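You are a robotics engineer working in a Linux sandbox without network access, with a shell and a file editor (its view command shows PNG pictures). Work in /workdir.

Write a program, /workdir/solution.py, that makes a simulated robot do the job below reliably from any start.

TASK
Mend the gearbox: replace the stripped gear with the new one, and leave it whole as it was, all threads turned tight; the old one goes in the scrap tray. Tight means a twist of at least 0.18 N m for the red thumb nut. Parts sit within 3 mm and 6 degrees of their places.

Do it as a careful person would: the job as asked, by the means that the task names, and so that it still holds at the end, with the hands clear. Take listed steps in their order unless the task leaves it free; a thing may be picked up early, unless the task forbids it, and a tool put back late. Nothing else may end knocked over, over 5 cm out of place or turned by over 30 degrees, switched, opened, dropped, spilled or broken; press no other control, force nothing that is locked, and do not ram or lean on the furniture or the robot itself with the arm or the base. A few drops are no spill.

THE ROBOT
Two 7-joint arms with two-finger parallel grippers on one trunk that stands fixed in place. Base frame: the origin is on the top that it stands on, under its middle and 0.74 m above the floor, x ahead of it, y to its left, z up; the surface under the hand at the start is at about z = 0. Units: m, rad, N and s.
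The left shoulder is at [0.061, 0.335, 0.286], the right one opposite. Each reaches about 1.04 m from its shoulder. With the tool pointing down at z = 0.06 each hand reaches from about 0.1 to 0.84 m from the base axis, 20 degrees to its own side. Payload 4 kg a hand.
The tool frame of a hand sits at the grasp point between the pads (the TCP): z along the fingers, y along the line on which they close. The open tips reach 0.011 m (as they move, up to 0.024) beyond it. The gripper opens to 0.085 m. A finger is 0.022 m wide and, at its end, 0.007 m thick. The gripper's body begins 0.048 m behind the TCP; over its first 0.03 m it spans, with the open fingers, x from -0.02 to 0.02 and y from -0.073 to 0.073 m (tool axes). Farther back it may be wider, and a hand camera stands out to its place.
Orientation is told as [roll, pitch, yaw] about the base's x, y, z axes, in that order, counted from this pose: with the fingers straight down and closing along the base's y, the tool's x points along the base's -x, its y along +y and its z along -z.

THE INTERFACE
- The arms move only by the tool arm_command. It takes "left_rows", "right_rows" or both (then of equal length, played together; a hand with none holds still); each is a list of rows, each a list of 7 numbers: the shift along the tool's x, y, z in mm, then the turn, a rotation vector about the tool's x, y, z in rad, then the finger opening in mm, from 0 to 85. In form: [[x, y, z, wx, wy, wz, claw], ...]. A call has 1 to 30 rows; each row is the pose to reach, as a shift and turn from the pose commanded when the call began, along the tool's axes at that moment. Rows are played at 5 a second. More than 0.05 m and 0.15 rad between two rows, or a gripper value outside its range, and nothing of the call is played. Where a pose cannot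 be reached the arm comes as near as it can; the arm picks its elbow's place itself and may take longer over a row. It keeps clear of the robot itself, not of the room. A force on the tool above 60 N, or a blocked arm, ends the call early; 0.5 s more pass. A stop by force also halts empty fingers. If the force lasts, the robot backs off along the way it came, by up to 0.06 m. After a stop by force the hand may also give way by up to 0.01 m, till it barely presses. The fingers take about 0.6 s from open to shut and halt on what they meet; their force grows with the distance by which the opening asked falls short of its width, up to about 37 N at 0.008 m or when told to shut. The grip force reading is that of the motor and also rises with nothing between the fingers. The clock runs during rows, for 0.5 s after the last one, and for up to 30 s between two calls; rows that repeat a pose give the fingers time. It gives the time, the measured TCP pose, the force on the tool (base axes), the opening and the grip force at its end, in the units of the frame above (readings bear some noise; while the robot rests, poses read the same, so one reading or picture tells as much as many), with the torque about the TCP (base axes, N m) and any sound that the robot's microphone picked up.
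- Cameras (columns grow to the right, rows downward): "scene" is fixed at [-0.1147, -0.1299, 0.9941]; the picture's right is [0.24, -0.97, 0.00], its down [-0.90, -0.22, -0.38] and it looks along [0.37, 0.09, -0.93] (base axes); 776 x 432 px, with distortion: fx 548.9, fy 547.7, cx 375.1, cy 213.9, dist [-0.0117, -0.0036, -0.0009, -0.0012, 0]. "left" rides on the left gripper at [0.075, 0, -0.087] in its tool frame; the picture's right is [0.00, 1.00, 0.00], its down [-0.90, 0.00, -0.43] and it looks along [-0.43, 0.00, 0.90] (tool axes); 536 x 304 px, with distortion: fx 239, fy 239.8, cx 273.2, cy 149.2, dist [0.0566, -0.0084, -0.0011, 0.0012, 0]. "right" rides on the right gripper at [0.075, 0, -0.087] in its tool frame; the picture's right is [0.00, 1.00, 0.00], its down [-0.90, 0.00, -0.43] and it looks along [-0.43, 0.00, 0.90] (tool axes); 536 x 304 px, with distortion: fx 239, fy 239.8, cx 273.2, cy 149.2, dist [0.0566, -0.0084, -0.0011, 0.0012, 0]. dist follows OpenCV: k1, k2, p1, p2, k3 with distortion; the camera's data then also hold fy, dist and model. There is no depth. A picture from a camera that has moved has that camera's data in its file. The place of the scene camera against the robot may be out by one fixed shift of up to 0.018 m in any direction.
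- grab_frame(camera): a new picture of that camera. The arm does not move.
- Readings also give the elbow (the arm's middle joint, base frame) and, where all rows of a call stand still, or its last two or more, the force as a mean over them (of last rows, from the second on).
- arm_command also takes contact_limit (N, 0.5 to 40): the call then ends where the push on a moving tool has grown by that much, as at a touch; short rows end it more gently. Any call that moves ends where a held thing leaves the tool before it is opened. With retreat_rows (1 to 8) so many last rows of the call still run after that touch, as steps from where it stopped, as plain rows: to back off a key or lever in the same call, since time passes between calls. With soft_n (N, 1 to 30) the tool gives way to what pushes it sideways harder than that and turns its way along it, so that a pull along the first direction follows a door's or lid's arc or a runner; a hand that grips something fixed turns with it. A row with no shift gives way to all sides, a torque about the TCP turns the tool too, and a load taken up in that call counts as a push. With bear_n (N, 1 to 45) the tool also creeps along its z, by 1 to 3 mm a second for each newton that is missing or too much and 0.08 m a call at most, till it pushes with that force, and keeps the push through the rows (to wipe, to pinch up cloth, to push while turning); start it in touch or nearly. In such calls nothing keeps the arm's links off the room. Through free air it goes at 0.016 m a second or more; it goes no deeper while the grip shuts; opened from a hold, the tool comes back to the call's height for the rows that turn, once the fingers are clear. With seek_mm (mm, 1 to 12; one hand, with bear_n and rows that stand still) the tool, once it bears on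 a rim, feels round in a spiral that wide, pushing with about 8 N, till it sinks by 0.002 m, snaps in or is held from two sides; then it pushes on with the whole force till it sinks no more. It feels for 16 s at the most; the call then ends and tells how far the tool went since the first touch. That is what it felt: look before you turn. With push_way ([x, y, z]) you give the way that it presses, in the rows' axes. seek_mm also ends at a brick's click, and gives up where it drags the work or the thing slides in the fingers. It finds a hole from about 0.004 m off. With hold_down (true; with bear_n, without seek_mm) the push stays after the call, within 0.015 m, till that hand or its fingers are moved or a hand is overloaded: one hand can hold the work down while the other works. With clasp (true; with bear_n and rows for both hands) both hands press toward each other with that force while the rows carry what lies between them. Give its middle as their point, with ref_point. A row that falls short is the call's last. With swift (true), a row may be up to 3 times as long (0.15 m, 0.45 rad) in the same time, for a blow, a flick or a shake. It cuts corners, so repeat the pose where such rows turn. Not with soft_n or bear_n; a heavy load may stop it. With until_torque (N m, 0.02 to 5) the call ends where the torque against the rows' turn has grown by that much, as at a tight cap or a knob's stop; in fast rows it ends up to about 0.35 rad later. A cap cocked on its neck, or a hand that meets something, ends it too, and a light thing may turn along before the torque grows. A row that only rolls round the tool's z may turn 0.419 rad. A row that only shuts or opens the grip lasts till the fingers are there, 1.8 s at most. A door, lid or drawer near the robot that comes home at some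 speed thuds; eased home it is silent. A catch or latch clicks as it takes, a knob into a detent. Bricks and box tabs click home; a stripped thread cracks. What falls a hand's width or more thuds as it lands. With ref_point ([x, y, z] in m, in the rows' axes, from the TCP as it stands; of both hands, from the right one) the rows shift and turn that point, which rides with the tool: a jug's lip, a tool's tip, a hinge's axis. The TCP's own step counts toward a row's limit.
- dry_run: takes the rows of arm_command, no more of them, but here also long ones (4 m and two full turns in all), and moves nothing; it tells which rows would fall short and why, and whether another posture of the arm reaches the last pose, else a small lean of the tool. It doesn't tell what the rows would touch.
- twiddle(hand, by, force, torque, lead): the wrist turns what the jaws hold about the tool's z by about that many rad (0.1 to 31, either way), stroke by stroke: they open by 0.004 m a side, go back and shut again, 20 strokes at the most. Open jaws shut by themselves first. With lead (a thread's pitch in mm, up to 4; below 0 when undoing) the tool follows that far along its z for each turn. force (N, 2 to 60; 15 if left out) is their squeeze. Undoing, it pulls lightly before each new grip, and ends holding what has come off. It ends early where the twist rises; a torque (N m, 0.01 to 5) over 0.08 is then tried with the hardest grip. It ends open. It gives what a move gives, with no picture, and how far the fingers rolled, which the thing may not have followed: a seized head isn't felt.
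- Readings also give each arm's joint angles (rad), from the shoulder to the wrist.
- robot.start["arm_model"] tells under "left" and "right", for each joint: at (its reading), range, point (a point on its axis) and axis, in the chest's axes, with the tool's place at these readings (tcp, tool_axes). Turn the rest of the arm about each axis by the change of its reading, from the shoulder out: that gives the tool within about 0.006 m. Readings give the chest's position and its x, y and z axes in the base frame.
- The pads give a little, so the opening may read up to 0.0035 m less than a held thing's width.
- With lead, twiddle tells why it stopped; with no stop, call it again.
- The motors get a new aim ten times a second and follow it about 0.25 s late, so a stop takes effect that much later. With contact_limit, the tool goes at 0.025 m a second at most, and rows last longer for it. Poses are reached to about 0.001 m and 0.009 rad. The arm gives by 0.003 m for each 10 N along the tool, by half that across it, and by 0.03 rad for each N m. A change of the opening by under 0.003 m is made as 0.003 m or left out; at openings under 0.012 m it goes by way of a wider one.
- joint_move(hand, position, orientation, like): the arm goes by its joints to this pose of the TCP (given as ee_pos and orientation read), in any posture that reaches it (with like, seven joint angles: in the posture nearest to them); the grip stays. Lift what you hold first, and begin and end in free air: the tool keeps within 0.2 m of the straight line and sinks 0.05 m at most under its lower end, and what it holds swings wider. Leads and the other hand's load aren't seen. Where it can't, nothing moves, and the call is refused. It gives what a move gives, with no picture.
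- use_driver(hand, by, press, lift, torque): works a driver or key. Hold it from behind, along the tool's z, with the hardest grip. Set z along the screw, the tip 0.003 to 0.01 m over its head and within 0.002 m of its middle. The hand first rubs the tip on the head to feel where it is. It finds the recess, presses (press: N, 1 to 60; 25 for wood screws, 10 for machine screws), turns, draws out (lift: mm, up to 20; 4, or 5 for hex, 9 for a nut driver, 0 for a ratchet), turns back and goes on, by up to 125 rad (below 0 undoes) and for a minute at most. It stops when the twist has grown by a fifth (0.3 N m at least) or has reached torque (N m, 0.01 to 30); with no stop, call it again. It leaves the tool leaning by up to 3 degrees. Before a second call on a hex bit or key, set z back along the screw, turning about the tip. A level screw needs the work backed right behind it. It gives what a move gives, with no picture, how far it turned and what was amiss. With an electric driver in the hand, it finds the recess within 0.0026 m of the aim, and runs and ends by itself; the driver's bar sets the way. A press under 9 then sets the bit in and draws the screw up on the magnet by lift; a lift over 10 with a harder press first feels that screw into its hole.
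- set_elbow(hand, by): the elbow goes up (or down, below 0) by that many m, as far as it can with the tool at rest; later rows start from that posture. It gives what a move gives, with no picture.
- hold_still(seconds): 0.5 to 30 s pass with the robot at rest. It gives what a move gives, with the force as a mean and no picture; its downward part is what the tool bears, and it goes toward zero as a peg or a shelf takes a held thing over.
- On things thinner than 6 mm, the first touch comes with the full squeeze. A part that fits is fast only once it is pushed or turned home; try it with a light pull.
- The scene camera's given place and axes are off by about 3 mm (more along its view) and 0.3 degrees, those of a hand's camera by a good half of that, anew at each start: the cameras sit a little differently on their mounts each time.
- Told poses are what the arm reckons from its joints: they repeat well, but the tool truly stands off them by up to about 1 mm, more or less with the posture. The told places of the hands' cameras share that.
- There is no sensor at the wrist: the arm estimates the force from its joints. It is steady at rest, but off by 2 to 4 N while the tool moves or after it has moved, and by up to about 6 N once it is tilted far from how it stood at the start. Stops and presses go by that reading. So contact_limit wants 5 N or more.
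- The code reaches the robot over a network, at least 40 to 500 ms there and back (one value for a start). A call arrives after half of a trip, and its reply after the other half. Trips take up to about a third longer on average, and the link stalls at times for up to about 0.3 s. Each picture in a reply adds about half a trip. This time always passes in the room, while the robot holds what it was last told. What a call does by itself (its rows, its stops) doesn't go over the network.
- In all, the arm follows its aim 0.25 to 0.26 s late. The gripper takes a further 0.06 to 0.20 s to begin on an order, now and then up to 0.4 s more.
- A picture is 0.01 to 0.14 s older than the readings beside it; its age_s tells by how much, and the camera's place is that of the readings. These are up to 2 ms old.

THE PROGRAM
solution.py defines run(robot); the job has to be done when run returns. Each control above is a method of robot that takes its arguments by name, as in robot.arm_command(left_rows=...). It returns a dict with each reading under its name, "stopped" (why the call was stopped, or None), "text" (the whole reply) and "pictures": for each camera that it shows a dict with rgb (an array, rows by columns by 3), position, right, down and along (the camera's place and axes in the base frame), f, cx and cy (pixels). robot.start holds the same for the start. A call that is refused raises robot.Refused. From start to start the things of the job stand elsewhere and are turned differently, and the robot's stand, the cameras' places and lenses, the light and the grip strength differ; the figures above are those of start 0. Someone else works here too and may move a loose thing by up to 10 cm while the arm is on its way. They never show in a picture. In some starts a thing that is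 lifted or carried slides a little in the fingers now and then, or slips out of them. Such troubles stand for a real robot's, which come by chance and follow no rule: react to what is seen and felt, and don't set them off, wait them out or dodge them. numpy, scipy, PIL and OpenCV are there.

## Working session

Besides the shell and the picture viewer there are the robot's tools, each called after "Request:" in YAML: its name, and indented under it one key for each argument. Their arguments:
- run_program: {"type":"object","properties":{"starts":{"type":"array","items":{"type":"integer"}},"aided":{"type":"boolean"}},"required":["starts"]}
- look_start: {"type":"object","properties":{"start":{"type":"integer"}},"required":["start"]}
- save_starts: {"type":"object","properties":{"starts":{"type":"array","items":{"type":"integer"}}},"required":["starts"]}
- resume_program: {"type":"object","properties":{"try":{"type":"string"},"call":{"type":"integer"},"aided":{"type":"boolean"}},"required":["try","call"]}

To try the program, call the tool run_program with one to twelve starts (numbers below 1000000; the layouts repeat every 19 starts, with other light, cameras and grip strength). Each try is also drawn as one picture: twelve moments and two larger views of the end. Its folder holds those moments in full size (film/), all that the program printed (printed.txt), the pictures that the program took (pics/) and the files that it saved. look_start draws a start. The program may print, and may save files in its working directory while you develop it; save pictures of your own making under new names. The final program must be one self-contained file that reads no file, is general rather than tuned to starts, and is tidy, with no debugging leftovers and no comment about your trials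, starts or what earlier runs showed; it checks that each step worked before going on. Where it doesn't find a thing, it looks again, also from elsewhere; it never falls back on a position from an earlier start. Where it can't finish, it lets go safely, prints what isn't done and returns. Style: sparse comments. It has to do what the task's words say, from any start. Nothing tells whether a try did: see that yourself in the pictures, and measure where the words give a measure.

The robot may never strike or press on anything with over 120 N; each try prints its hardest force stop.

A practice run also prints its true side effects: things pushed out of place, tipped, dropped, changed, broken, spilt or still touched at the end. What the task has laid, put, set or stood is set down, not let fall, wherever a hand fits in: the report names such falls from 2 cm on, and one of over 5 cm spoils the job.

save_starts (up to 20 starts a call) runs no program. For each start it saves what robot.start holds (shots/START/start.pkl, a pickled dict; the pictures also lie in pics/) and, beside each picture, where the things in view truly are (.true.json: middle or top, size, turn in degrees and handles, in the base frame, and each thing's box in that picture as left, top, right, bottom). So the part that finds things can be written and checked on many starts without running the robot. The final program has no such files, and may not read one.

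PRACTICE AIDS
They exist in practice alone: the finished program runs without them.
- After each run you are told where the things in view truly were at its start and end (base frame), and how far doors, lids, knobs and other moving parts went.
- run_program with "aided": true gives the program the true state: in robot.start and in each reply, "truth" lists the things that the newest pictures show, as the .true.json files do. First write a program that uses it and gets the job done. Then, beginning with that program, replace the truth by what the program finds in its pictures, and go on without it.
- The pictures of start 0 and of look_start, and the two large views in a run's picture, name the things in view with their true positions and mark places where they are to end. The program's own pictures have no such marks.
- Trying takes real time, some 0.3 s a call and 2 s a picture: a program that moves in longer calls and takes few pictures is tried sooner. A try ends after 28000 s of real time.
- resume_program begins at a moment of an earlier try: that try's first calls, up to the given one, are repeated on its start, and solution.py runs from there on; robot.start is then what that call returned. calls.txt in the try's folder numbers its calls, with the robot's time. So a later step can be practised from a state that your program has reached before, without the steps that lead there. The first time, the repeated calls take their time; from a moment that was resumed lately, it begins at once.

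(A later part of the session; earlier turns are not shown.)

View /workdir/pics/m0.png

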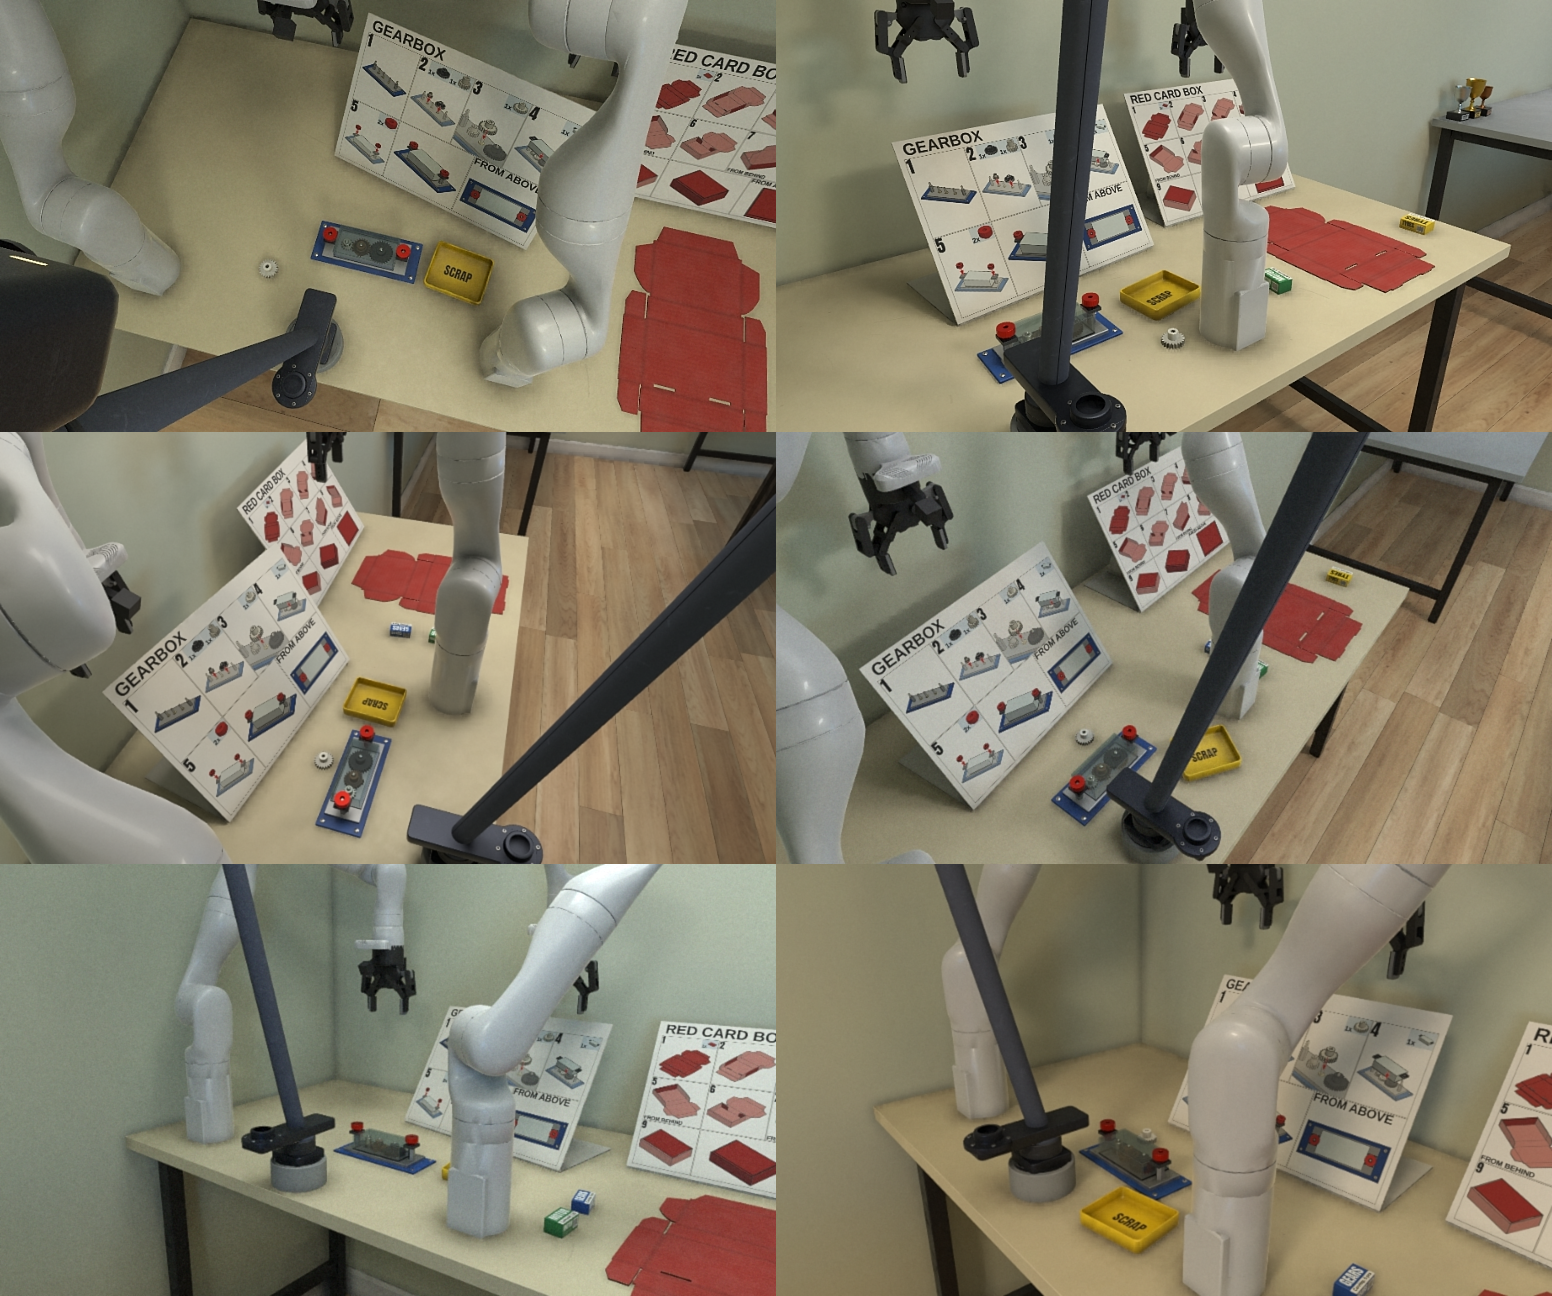

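View /workdir/pics/m6.png

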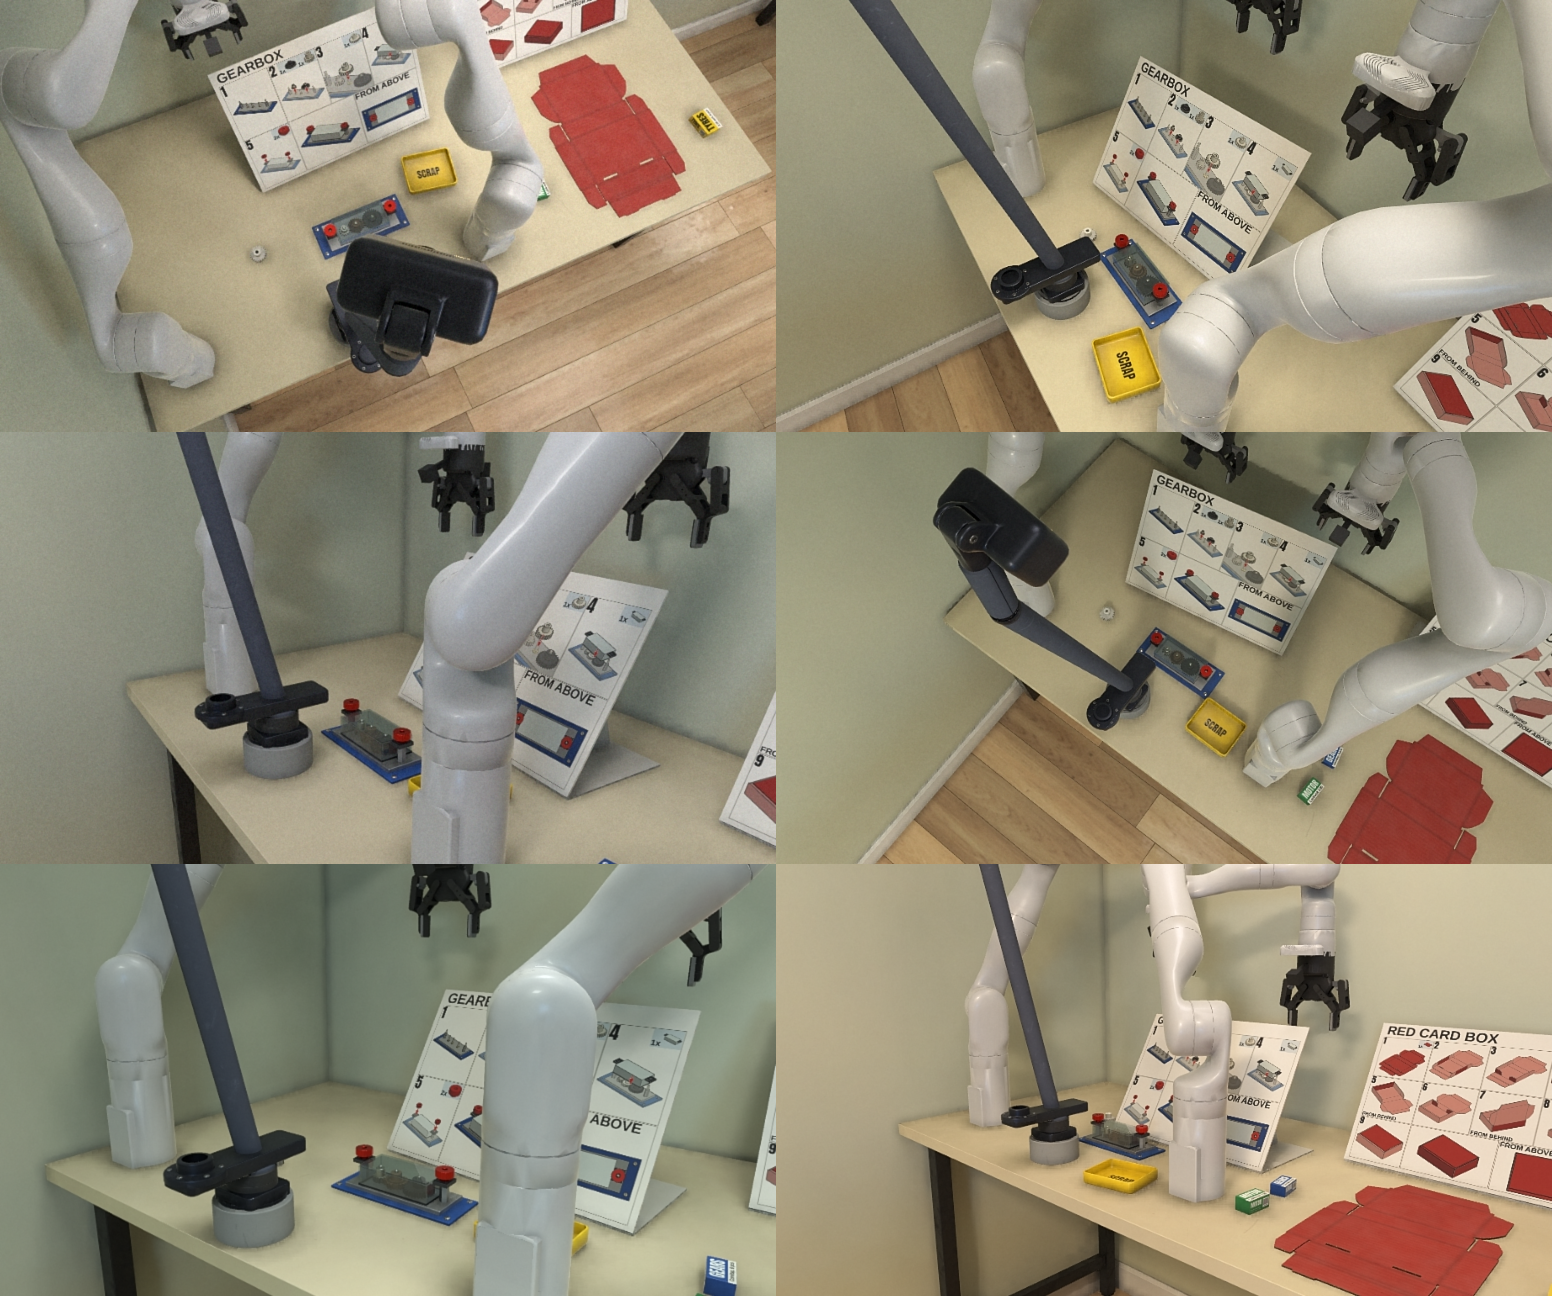

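View /workdir/pics/m12.png

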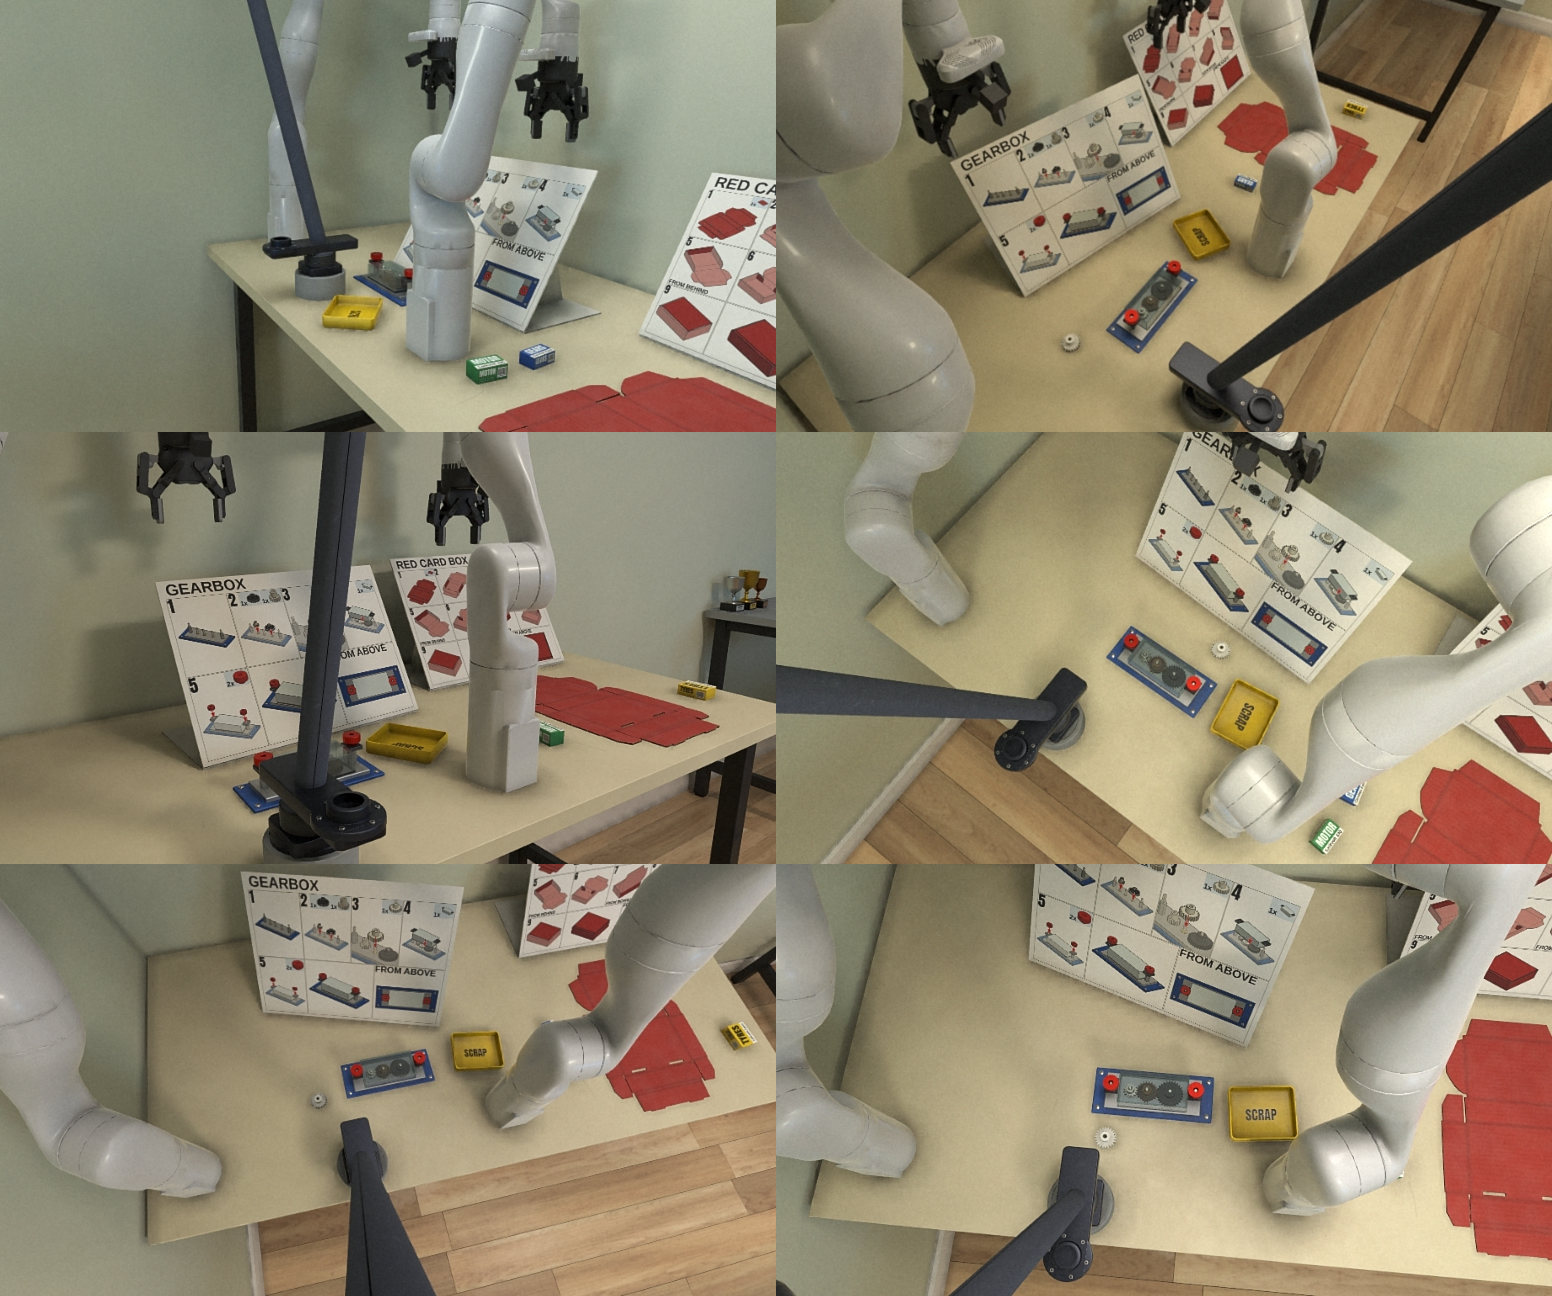

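```bash
cd /workdir; python3 -c "
import cv2,numpy as np
def crop(s,x0,y0,x1,y1,k):
    im=cv2.imread(f'/workdir/shots/{s}/pics/000_scene.png')[y0:y1,x0:x1]
    return cv2.resize(im,None,fx=k,fy=k,interpolation=cv2.INTER_CUBIC)
a=crop(10,310,250,500,380,4); b=crop(17,290,180,480,310,4); c=crop(8,290,240,480,370,4); d=crop(2,270,280,460,410,4)
cv2.imwrite('pics/z.png',np.vstack([np.hstack([a,b]),np.hstack([c,d])]))
cv2.imwrite('pics/z2.png',crop(2,90,90,370,400,4))
"
```

```text
(no output)
```

View /workdir/pics/z.png

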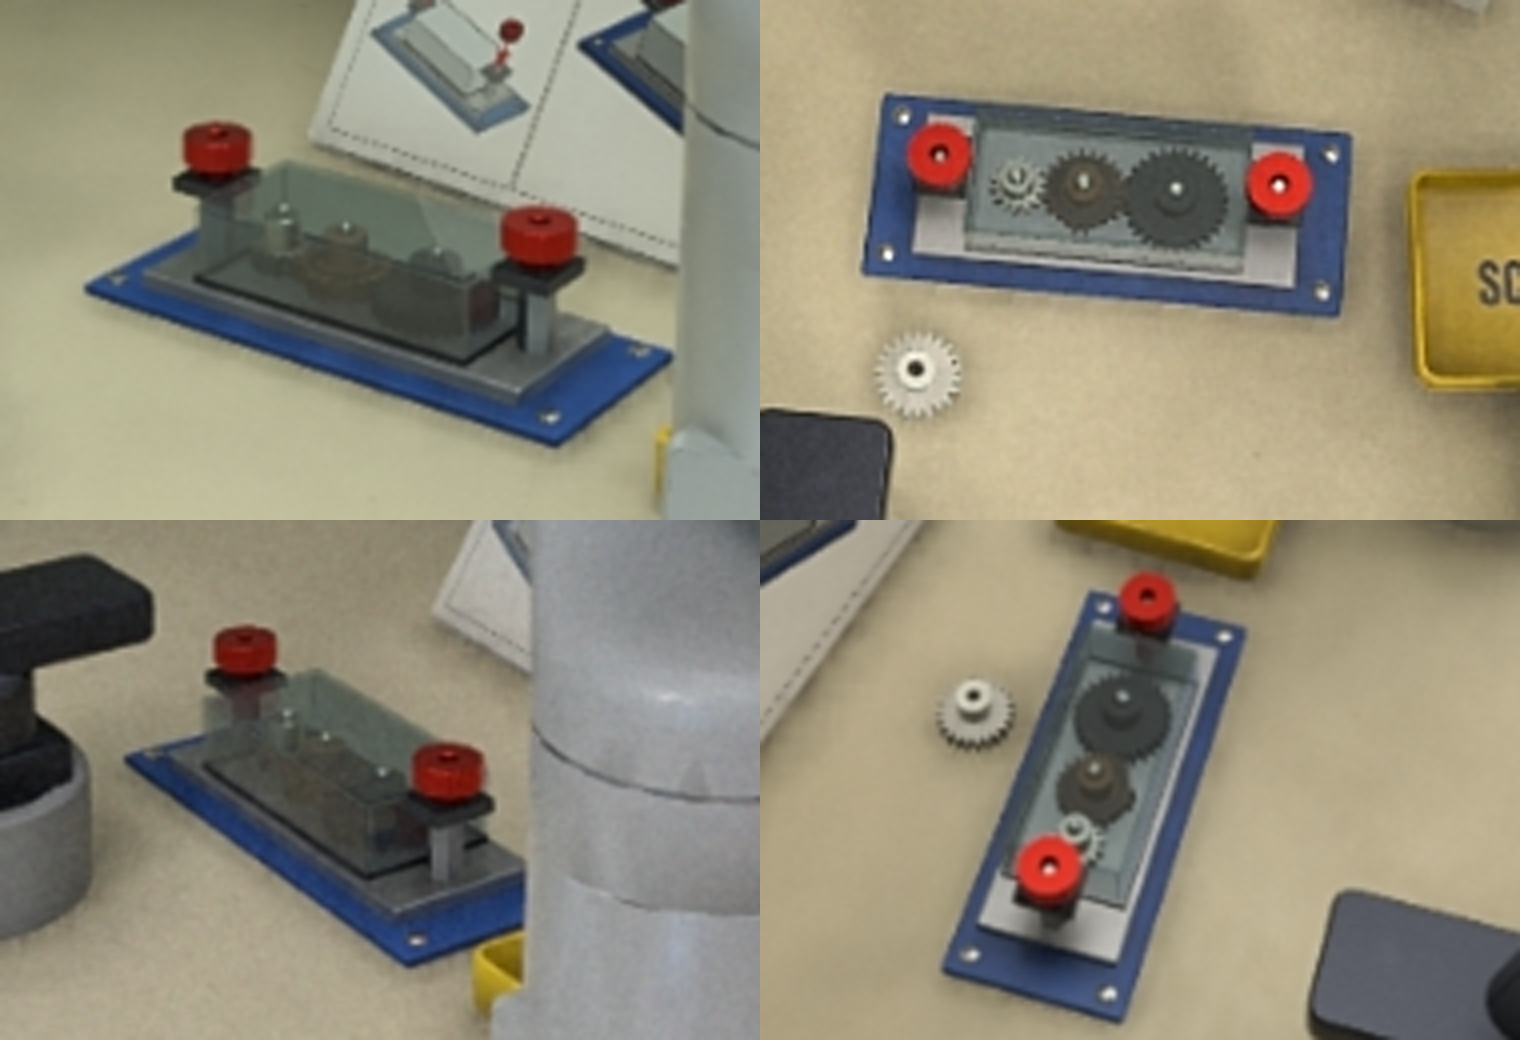

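View /workdir/pics/z2.png

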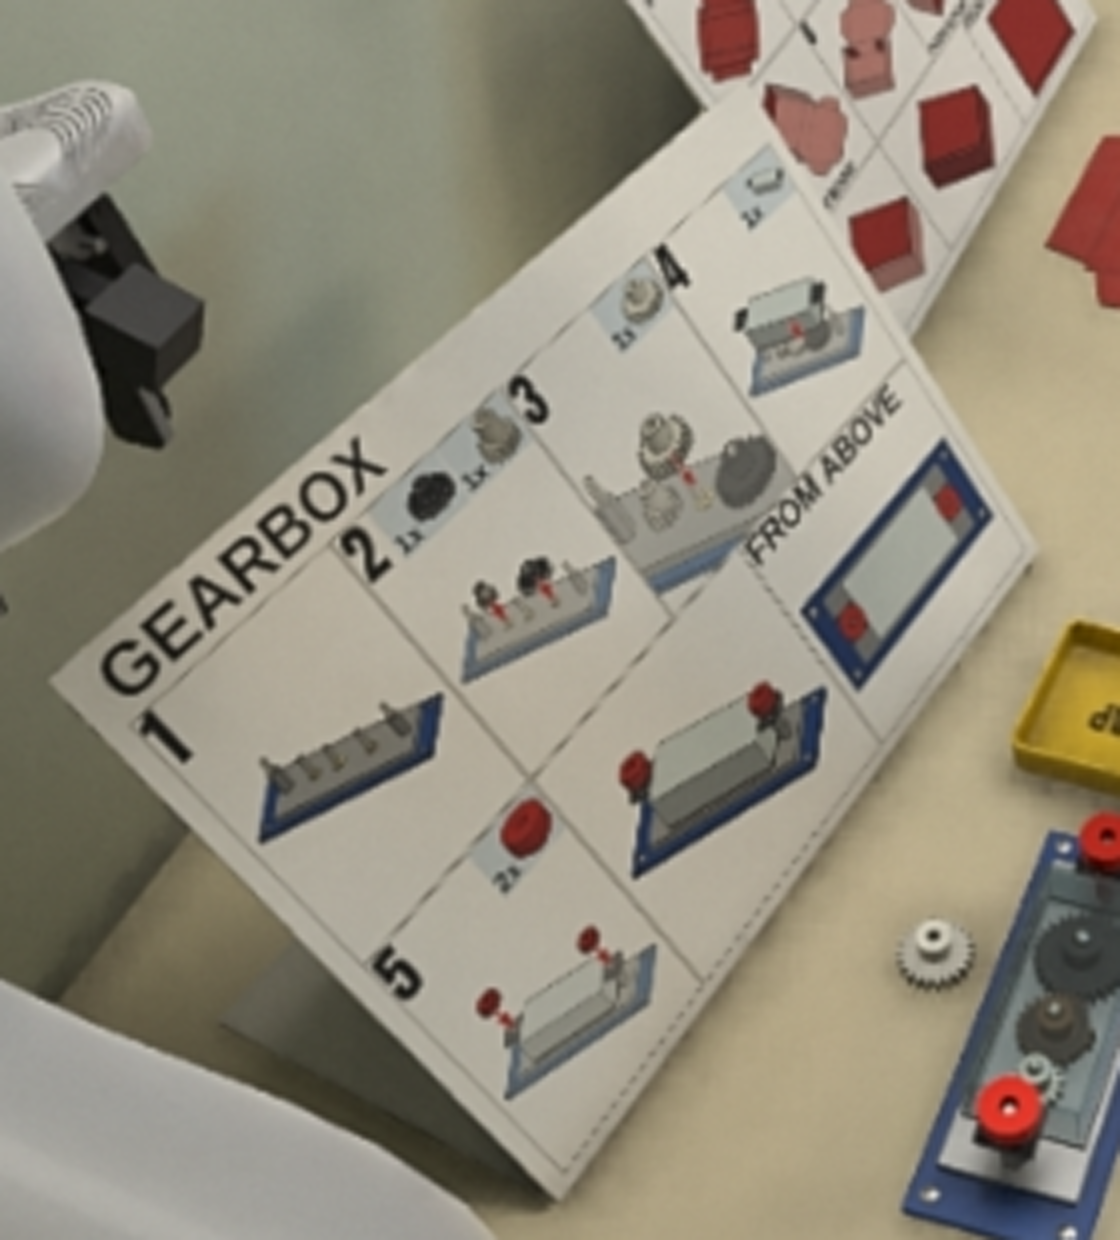

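```bash
mkdir -p /workdir/dev; cd /workdir; cat > dev/base.py <<'EOF'
import math, pickle, json
import numpy as np, cv2
from scipy.spatial.transform import Rotation as Rot
R0 = np.diag([-1., 1., -1.])
def ori2R(o): return Rot.from_euler('xyz', o).as_matrix() @ R0
def R2ori(R): return Rot.from_matrix(R @ R0).as_euler('xyz')
def down(yaw, roll=0, pitch=0): return ori2R([roll, pitch, yaw])
class Arm:
    def __init__(s, robot, side):
        s.r = robot; s.side = side; s.take(robot.start); s.claw = s.w*1000
        s.claw=min(85,s.claw)
    def take(s, d):
        s.d = d; k = s.side
        s.p = np.array(d[k+'_ee_pos']); s.R = ori2R(d[k+'_orientation'])
        s.f = np.array(d[k+'_contact_force']); s.tq = np.array(d[k+'_ft_torque']); s.w = d[k+'_gripper_width']; s.q = np.array(d[k+'_joint angles'])
        return d
    def rows(s, p, R, claw=None, step=0.04, turn=0.14):
        if claw is not None: s.claw = claw
        dp = s.R.T @ (np.array(p) - s.p); rv = Rot.from_matrix(s.R.T @ R).as_rotvec()
        n = max(1, math.ceil(np.linalg.norm(dp)/step), math.ceil(np.linalg.norm(rv)/turn))
        return [[*(dp*1000*i/n), *(rv*i/n), s.claw] for i in range(1, n+1)]
    def cmd(s, rows, **kw):
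        rows = [[float(v) for v in r] for r in rows]
        return s.take(s.r.arm_command(**{s.side+'_rows': rows}, **kw))
    def go(s, p, R=None, claw=None, step=0.04, **kw):
        R = s.R if R is None else R
        while True:
            rows = s.rows(p, R, claw, step)
            d = s.cmd(rows[:30], **kw)
            if len(rows) <= 30 or d['stopped']: return d
    def dry(s, p, R):
        rows = s.rows(p, R)
        return s.r.dry_run(**{s.side+'_rows': [[float(v) for v in r] for r in rows[:30]]})
    def show(s, tag=''):
        print(tag, 't', s.d['time_s'], 'p', s.p, 'o', np.round(R2ori(s.R),3), 'f', s.f, 'tq', s.tq, 'w', s.w, 'q', s.q, 'stop', s.d['stopped'])
    def pic(s, name=None):
        d = s.r.grab_frame(camera=s.side)
        if name: pickle.dump(d, open(name+'.pkl', 'wb'))
        return d
EOF
cat > dev/e1.py <<'EOF'
def run(robot):
    L = Arm(robot, 'left')
    print([m for m in dir(robot) if not m.startswith('_')])
    print(robot.start.get('truth'))
    d = L.go([L.p[0], L.p[1], 0.36]); L.show(); print(d['text']); print(d.keys(), d['pictures'].keys())
    print(L.dry([0.19, 0.05, 0.33], down(-1.57))['text'])
    print(L.dry([0.19, 0.05, 0.33], down(1.57))['text'])
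    d = L.go([0.19, 0.05, 0.33], down(-1.57)); L.show(); print(d['text'])
    d = L.pic('a1'); print(d['text']); print(d.keys())
    robot.grab_frame(camera='scene')
    d = L.go([0.19, -0.0, 0.18], down(-1.57)); L.show(); L.pic('a2')
    d = L.go([0.19, -0.03, 0.10], down(-1.57)); L.show(); L.pic('a3')
    robot.grab_frame(camera='scene')
    d = L.go([0.19, 0.023, 0.085], down(-1.57)); L.show(); L.pic('a4')
    d = L.go([0.19, 0.023, 0.085], down(-0.8)); L.show(); L.pic('a5')
    robot.grab_frame(camera='scene')
EOF
cat dev/base.py dev/e1.py > solution.py
```

```text
(no output)
```

Request:
run_program:
  starts: [0]
  aided: true

```text
start 0: the program ran to its end; ended at 12 s after 16 calls; force stops 0; side effects: none; picture: runs/002_start0/film.png
truly, at the start (base frame, m): steel pinion middle [0.19, -0.007, 0.024], turned -77.0 degrees; drive gear middle [0.19, -0.072, 0.024], turned -84.0 degrees; new gear middle [0.112, 0.124, 0.01], turned -161.0 degrees; gearbox cover middle [0.19, -0.045, 0.028], turned -90.0 degrees; red thumb nut middle [0.19, 0.023, 0.05], turned -90.0 degrees; red thumb nut middle [0.19, -0.113, 0.05], turned -90.0 degrees; stripped gear middle [0.19, -0.034, 0.024], turned -90.0 degrees; scrap tray top [0.188, -0.22, 0.004], turned -98.0 degrees; leaflet middle [0.411, -0.157, 0.133], turned -105.0 degrees; leaflet middle [0.524, -0.655, 0.133], turned -90.0 degrees; red card box left lid wing middle [0.292, -0.558, 0.002], turned to 0.0 degrees (shut 90.0, open 0.0); red card box lid flap middle [0.362, -0.655, 0.002], turned to 0.0 degrees (shut 90.0, open 0.0); scrap tray middle [0.188, -0.22, 0.011], turned -98.0 degrees; red card box left back ear middle [0.212, -0.548, 0.002], turned to 0.0 degrees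 (shut 90.0, open 0.0); red card box lid middle [0.29, -0.655, 0.002], turned to -0.0 degrees (shut 90.0, open 0.0)
truly, at the end (base frame, m): steel pinion middle [0.19, -0.007, 0.024], turned -77.0 degrees; drive gear middle [0.19, -0.072, 0.024], turned -84.0 degrees; new gear middle [0.112, 0.124, 0.01], turned -161.0 degrees; gearbox cover middle [0.19, -0.045, 0.028], turned -90.0 degrees; red thumb nut middle [0.19, 0.023, 0.05], turned -90.0 degrees; red thumb nut middle [0.19, -0.113, 0.05], turned -90.0 degrees; stripped gear middle [0.19, -0.034, 0.024], turned -90.0 degrees; scrap tray top [0.188, -0.22, 0.004], turned -98.0 degrees; scrap tray middle [0.188, -0.22, 0.011], turned -98.0 degrees; leaflet middle [0.411, -0.157, 0.133], turned -105.0 degrees; leaflet middle [0.524, -0.655, 0.133], turned -90.0 degrees; red card box left lid wing middle [0.292, -0.558, 0.002], turned to 0.0 degrees (shut 90.0, open 0.0); red card box lid flap middle [0.362, -0.655, 0.002], turned to 0.0 degrees (shut 90.0, open 0.0); red card box left back ear middle [0.212, -0.548, 0.002], turned to 0.0 degrees (shut 90.0, open 0.0); red card box lid middle [0.29, -0.655, 0.002], turned to -0.0 degrees (shut 90.0, open 0.0)
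truly, parts that move: red card box left lid wing turns from 90 (shut) to 0 (open) degrees: 0 at the start, 0 to 0 on the way, 0 at the end; red card box lid flap turns from 90 (shut) to 0 (open) degrees: 0 at the start, 0 to 0 on the way, 0 at the end; red card box left back ear turns from 90 (shut) to 0 (open) degrees: 0 at the start, 0 to 0 on the way, 0 at the end; red card box lid turns from 90 (shut) to 0 (open) degrees: -0 at the start, -0 to -0 on the way, -0 at the end
ght_joint angles: [0.511, 0.478, 0.895, 1.562, -0.384, 1.285, -2.704]
right_elbow: [0.2368, -0.24, 0.6571]
left joints allow a turn about the tool's z of: [1.222, -5.934]
chest position: [0.0, 0.0001, 0.2858]
chest axes: [[1.0, 0.0, 0.0], [0.0, 1.0, 0.0], [0.0, 0.0, 1.0]]
dict_keys(['stopped', 'text', 'time_s', 'left_ee_pos', 'left_orientation', 'left_contact_force', 'left_ft_torque', 'left_gripper_width', 'left_grip_force', 'left_joint angles', 'left_elbow', 'right_ee_pos', 'right_orientation', 'right_contact_force', 'right_ft_torque', 'right_gripper_width', 'right_grip_force', 'right_joint angles', 'right_elbow', "left joints allow a turn about the tool's z of", 'chest position', 'chest axes', 'truth', 'pictures']) dict_keys([])
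every row is in reach
every row is in reach
 t 4.8 p [0.1895 0.0502 0.33  ] o [ 0.002  0.005 -1.573] f [2.3 0.9 0. ] tq [-0.12  0.19 -0.1 ] w 0.0851 q [-0.101  0.421 -1.7    1.752  0.421  1.463  3.054] stop None
time_s: 4.8
left_ee_pos: [0.1895, 0.0502, 0.33]
left_orientation: [0.002, 0.005, -1.573]
left_contact_force: [2.3, 0.9, 0.0]
left_ft_torque: [-0.12, 0.19, -0.1]
left_gripper_width: 0.0851
left_grip_force: 0.1
left_joint angles: [-0.101, 0.421, -1.7, 1.752, 0.421, 1.463, 3.054]
left_elbow: [0.2239, 0.3589, 0.673]
right_ee_pos: [0.5124, -0.3617, 0.2572]
right_orientation: [-0.002, -0.002, 0.002]
right_contact_force: [0.0, 0.0, 0.1]
right_ft_torque: [0.01, -0.02, 0.01]
right_gripper_width: 0.0851
right_grip_force: 0.0
right_joint angles: [0.511, 0.478, 0.895, 1.562, -0.384, 1.285, -2.704]
right_elbow: [0.2361, -0.2399, 0.6569]
left joints allow a turn about the tool's z of: [0.698, -6.283]
chest position: [0.0, 0.0001, 0.2858]
chest axes: [[1.0, 0.0, 0.0], [0.0, 1.0, 0.0], [0.0, 0.0, 1.0]]
taken
dict_keys(['stopped', 'text', 'taken', 'truth', 'pictures'])
 t 6.7 p [ 0.1898 -0.0008  0.1802] o [-0.004  0.003 -1.569] f [1.2 1.7 0.8] tq [-0.34  0.1  -0.07] w 0.0851 q [ 0.305  0.724 -1.414  1.96   0.782  1.182  2.681] stop None
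 t 8.2 p [ 0.1903 -0.0308  0.0998] o [-0.002 -0.003 -1.567] f [0.4 0.6 0.6] tq [ 0.06  0.16 -0.02] w 0.0851 q [ 0.469  0.859 -1.21   1.99   0.969  1.031  2.553] stop None
 t 9.7 p [0.1913 0.0237 0.085 ] o [ 0.    -0.009 -1.567] f [ 0.9 -1.2 -1.6] tq [ 0.13  0.14 -0.12] w 0.0851 q [ 0.368  0.819 -1.213  2.169  1.026  0.925  2.496] stop None
 t 11.7 p [0.189  0.0227 0.085 ] o [ 0.009  0.002 -0.801] f [ 0.2 -0.3  0.1] tq [0.05 0.03 0.01] w 0.0851 q [ 0.464  0.703 -1.035  2.159  0.89   0.808  1.857] stop None
```

```bash
cd /workdir; ls -R runs/002_start0; head -c 1500 runs/002_start0/printed.txt; cat runs/002_start0/calls.txt
```

```text
runs/002_start0:
a1.pkl
a2.pkl
a3.pkl
a4.pkl
a5.pkl
calls.txt
film
film.png
pics
printed.txt
solution.py

runs/002_start0/film:
00_0s.png
01_0s.png
02_5s.png
03_5s.png
04_5s.png
05_9s.png
06_9s.png
07_12s.png
08_12s.png
09_12s.png
10_12s.png
11_12s.png

runs/002_start0/pics:
000_left.json
000_left.png
000_right.json
000_right.png
000_scene.json
000_scene.png
005_left.json
005_left.png
006_scene.json
006_scene.png
008_left.json
008_left.png
010_left.json
010_left.png
011_scene.json
011_scene.png
013_left.json
013_left.png
015_left.json
015_left.png
016_scene.json
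016_scene.png
['Refused', 'start']
[{'name': 'steel pinion', 'centre': [0.19, -0.007, 0.024], 'size': [0.024, 0.023, 0.02], 'yaw': -77.0, 'tilt': 0, 'foot_top_z': [0.014, 0.034]}, {'name': 'drive gear', 'centre': [0.19, -0.072, 0.024], 'size': [0.044, 0.044, 0.02], 'yaw': -84.0, 'tilt': 0, 'foot_top_z': [0.014, 0.034]}, {'name': 'new gear', 'centre': [0.112, 0.124, 0.01], 'size': [0.036, 0.035, 0.02], 'yaw': -161.0, 'tilt': 0, 'foot_top_z': [0.0, 0.02]}, {'name': 'gearbox cover', 'centre': [0.19, -0.045, 0.028], 'size': [0.158, 0.055, 0.031], 'yaw': -90.0, 'tilt': 0, 'foot_top_z': [0.012, 0.043]}, {'name': 'red thumb nut', 'centre': [0.19, 0.023, 0.05], 'size': [0.026, 0.026, 0.015], 'yaw': -90.0, 'tilt': 0, 'foot_top_z': [0.043, 0.058]}, {'name': 'red thumb nut', 'centre': [0.19, -0.113, 0.05], 'size': [0.026, 0.026, 0.015], 'yaw': -90.0, 'tilt': 0, 'foot_top_z': [0.043, 0.058]}, {'name': 'stripped gear', 'centre': [0.19, -0.034, 0.024], 'size': [0.036, 0.035, 0.02], 'yaw': -90.0, 'tilt': 0, 'foot_top_z': [0.014, 0.034]}, {'name': 'scrap tray', 'top': [0.188, -0.22, 0.004], 'size': [0.104, 0.084], 'yaw': -98.0}, {'name': 'leaflet', 'centre': [0.411, -0.157, 0.133], 'size': [0.42, 0.193, 0.265], 'yaw': -105.0, 'tilt': 0, 'foot_top_z': [0.0, 0.265]}, {'name': 'leaflet', 'centre': [0.524, -0.655, 0.133], 'size': [0.42, 0.193, 0.265], 'yaw': -90.0, 'tilt': 0, 'foot_top_z': [0.0, 0.265]}, {'name': 'red card box left lid wing', 'centre': [0.292, -0.558, 0.002], 'handles': [[0.301, -0.548, 0.0021 1.4 s arm_command
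2 1.5 s dry_run
3 1.6 s dry_run
4 4.8 s arm_command
5 5.0 s grab_frame
6 5.2 s grab_frame
7 6.7 s arm_command
8 6.9 s grab_frame
9 8.2 s arm_command
10 8.3 s grab_frame
11 8.6 s grab_frame
12 9.7 s arm_command
13 9.8 s grab_frame
14 11.7 s arm_command
15 11.9 s grab_frame
16 12.1 s grab_frame
```

View /workdir/runs/002_start0/film.png

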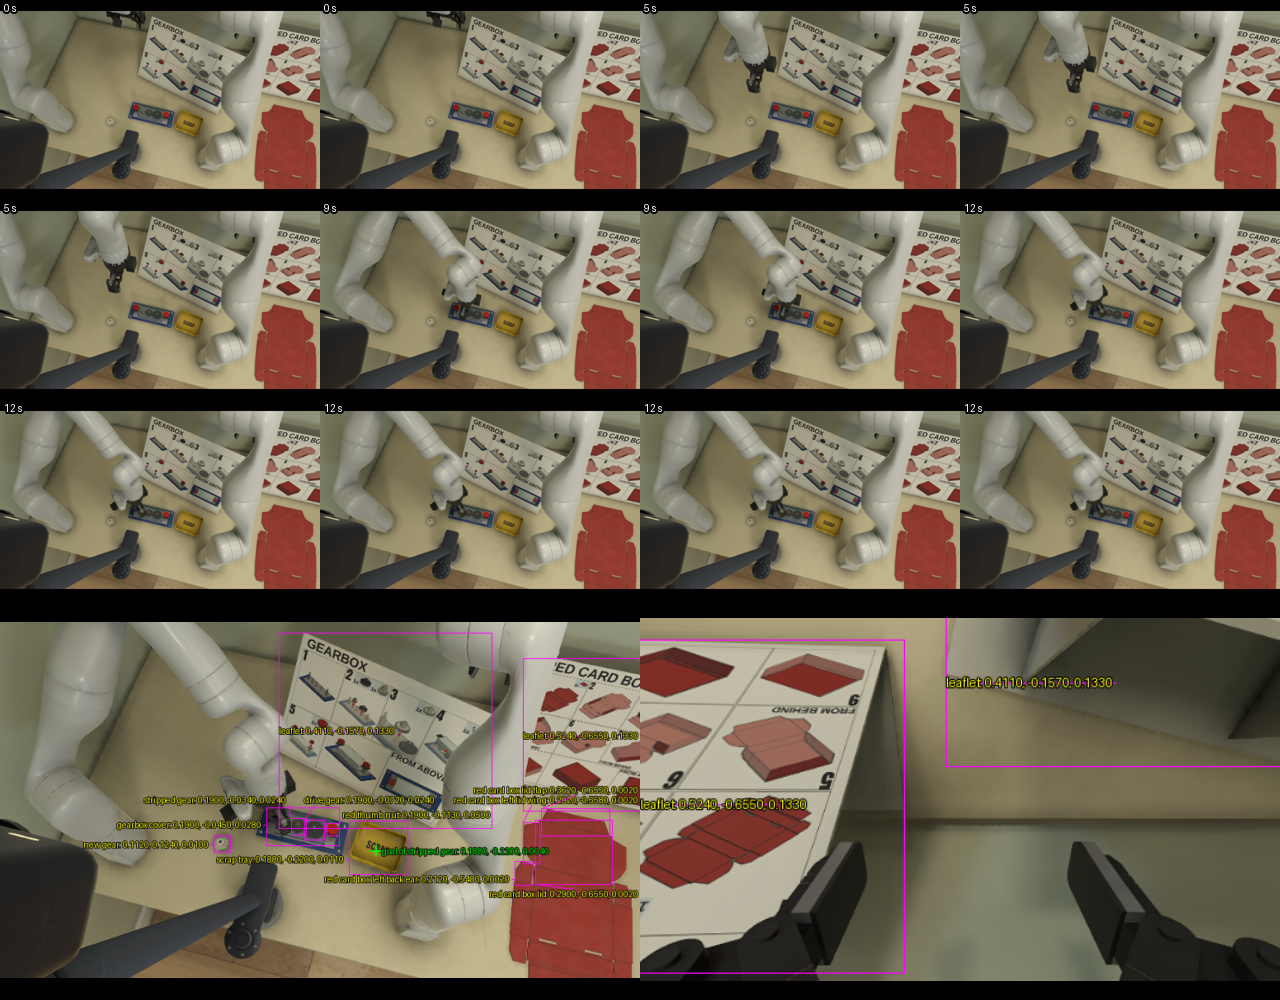

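```bash
cd /workdir; cat > dev/mont.py <<'EOF'
import sys,cv2,numpy as np
out=sys.argv[1]; cols=int(sys.argv[2]); k=float(sys.argv[3])
ims=[cv2.imread(f) for f in sys.argv[4:]]
names=sys.argv[4:]
ims=[cv2.resize(i,None,fx=k,fy=k,interpolation=cv2.INTER_CUBIC if k>1 else cv2.INTER_AREA) for i in ims]
h=max(i.shape[0] for i in ims); w=max(i.shape[1] for i in ims)
rows=(len(ims)+cols-1)//cols
M=np.zeros((rows*h,cols*w,3),np.uint8)
for n,i in enumerate(ims):
    M[n//cols*h:n//cols*h+i.shape[0], n%cols*w:n%cols*w+i.shape[1]]=i
    cv2.putText(M,'/'.join(names[n].replace('/pics','').split('/')[-2:])[:-4],(n%cols*w+3,n//cols*h+14),0,0.45,(0,255,255),1)
cv2.imwrite(out,M)
EOF
python3 dev/mont.py pics/t.png 2 1.4 runs/002_start0/pics/{005,008,010,013,015}_left.png
```

```text
(no output)
```

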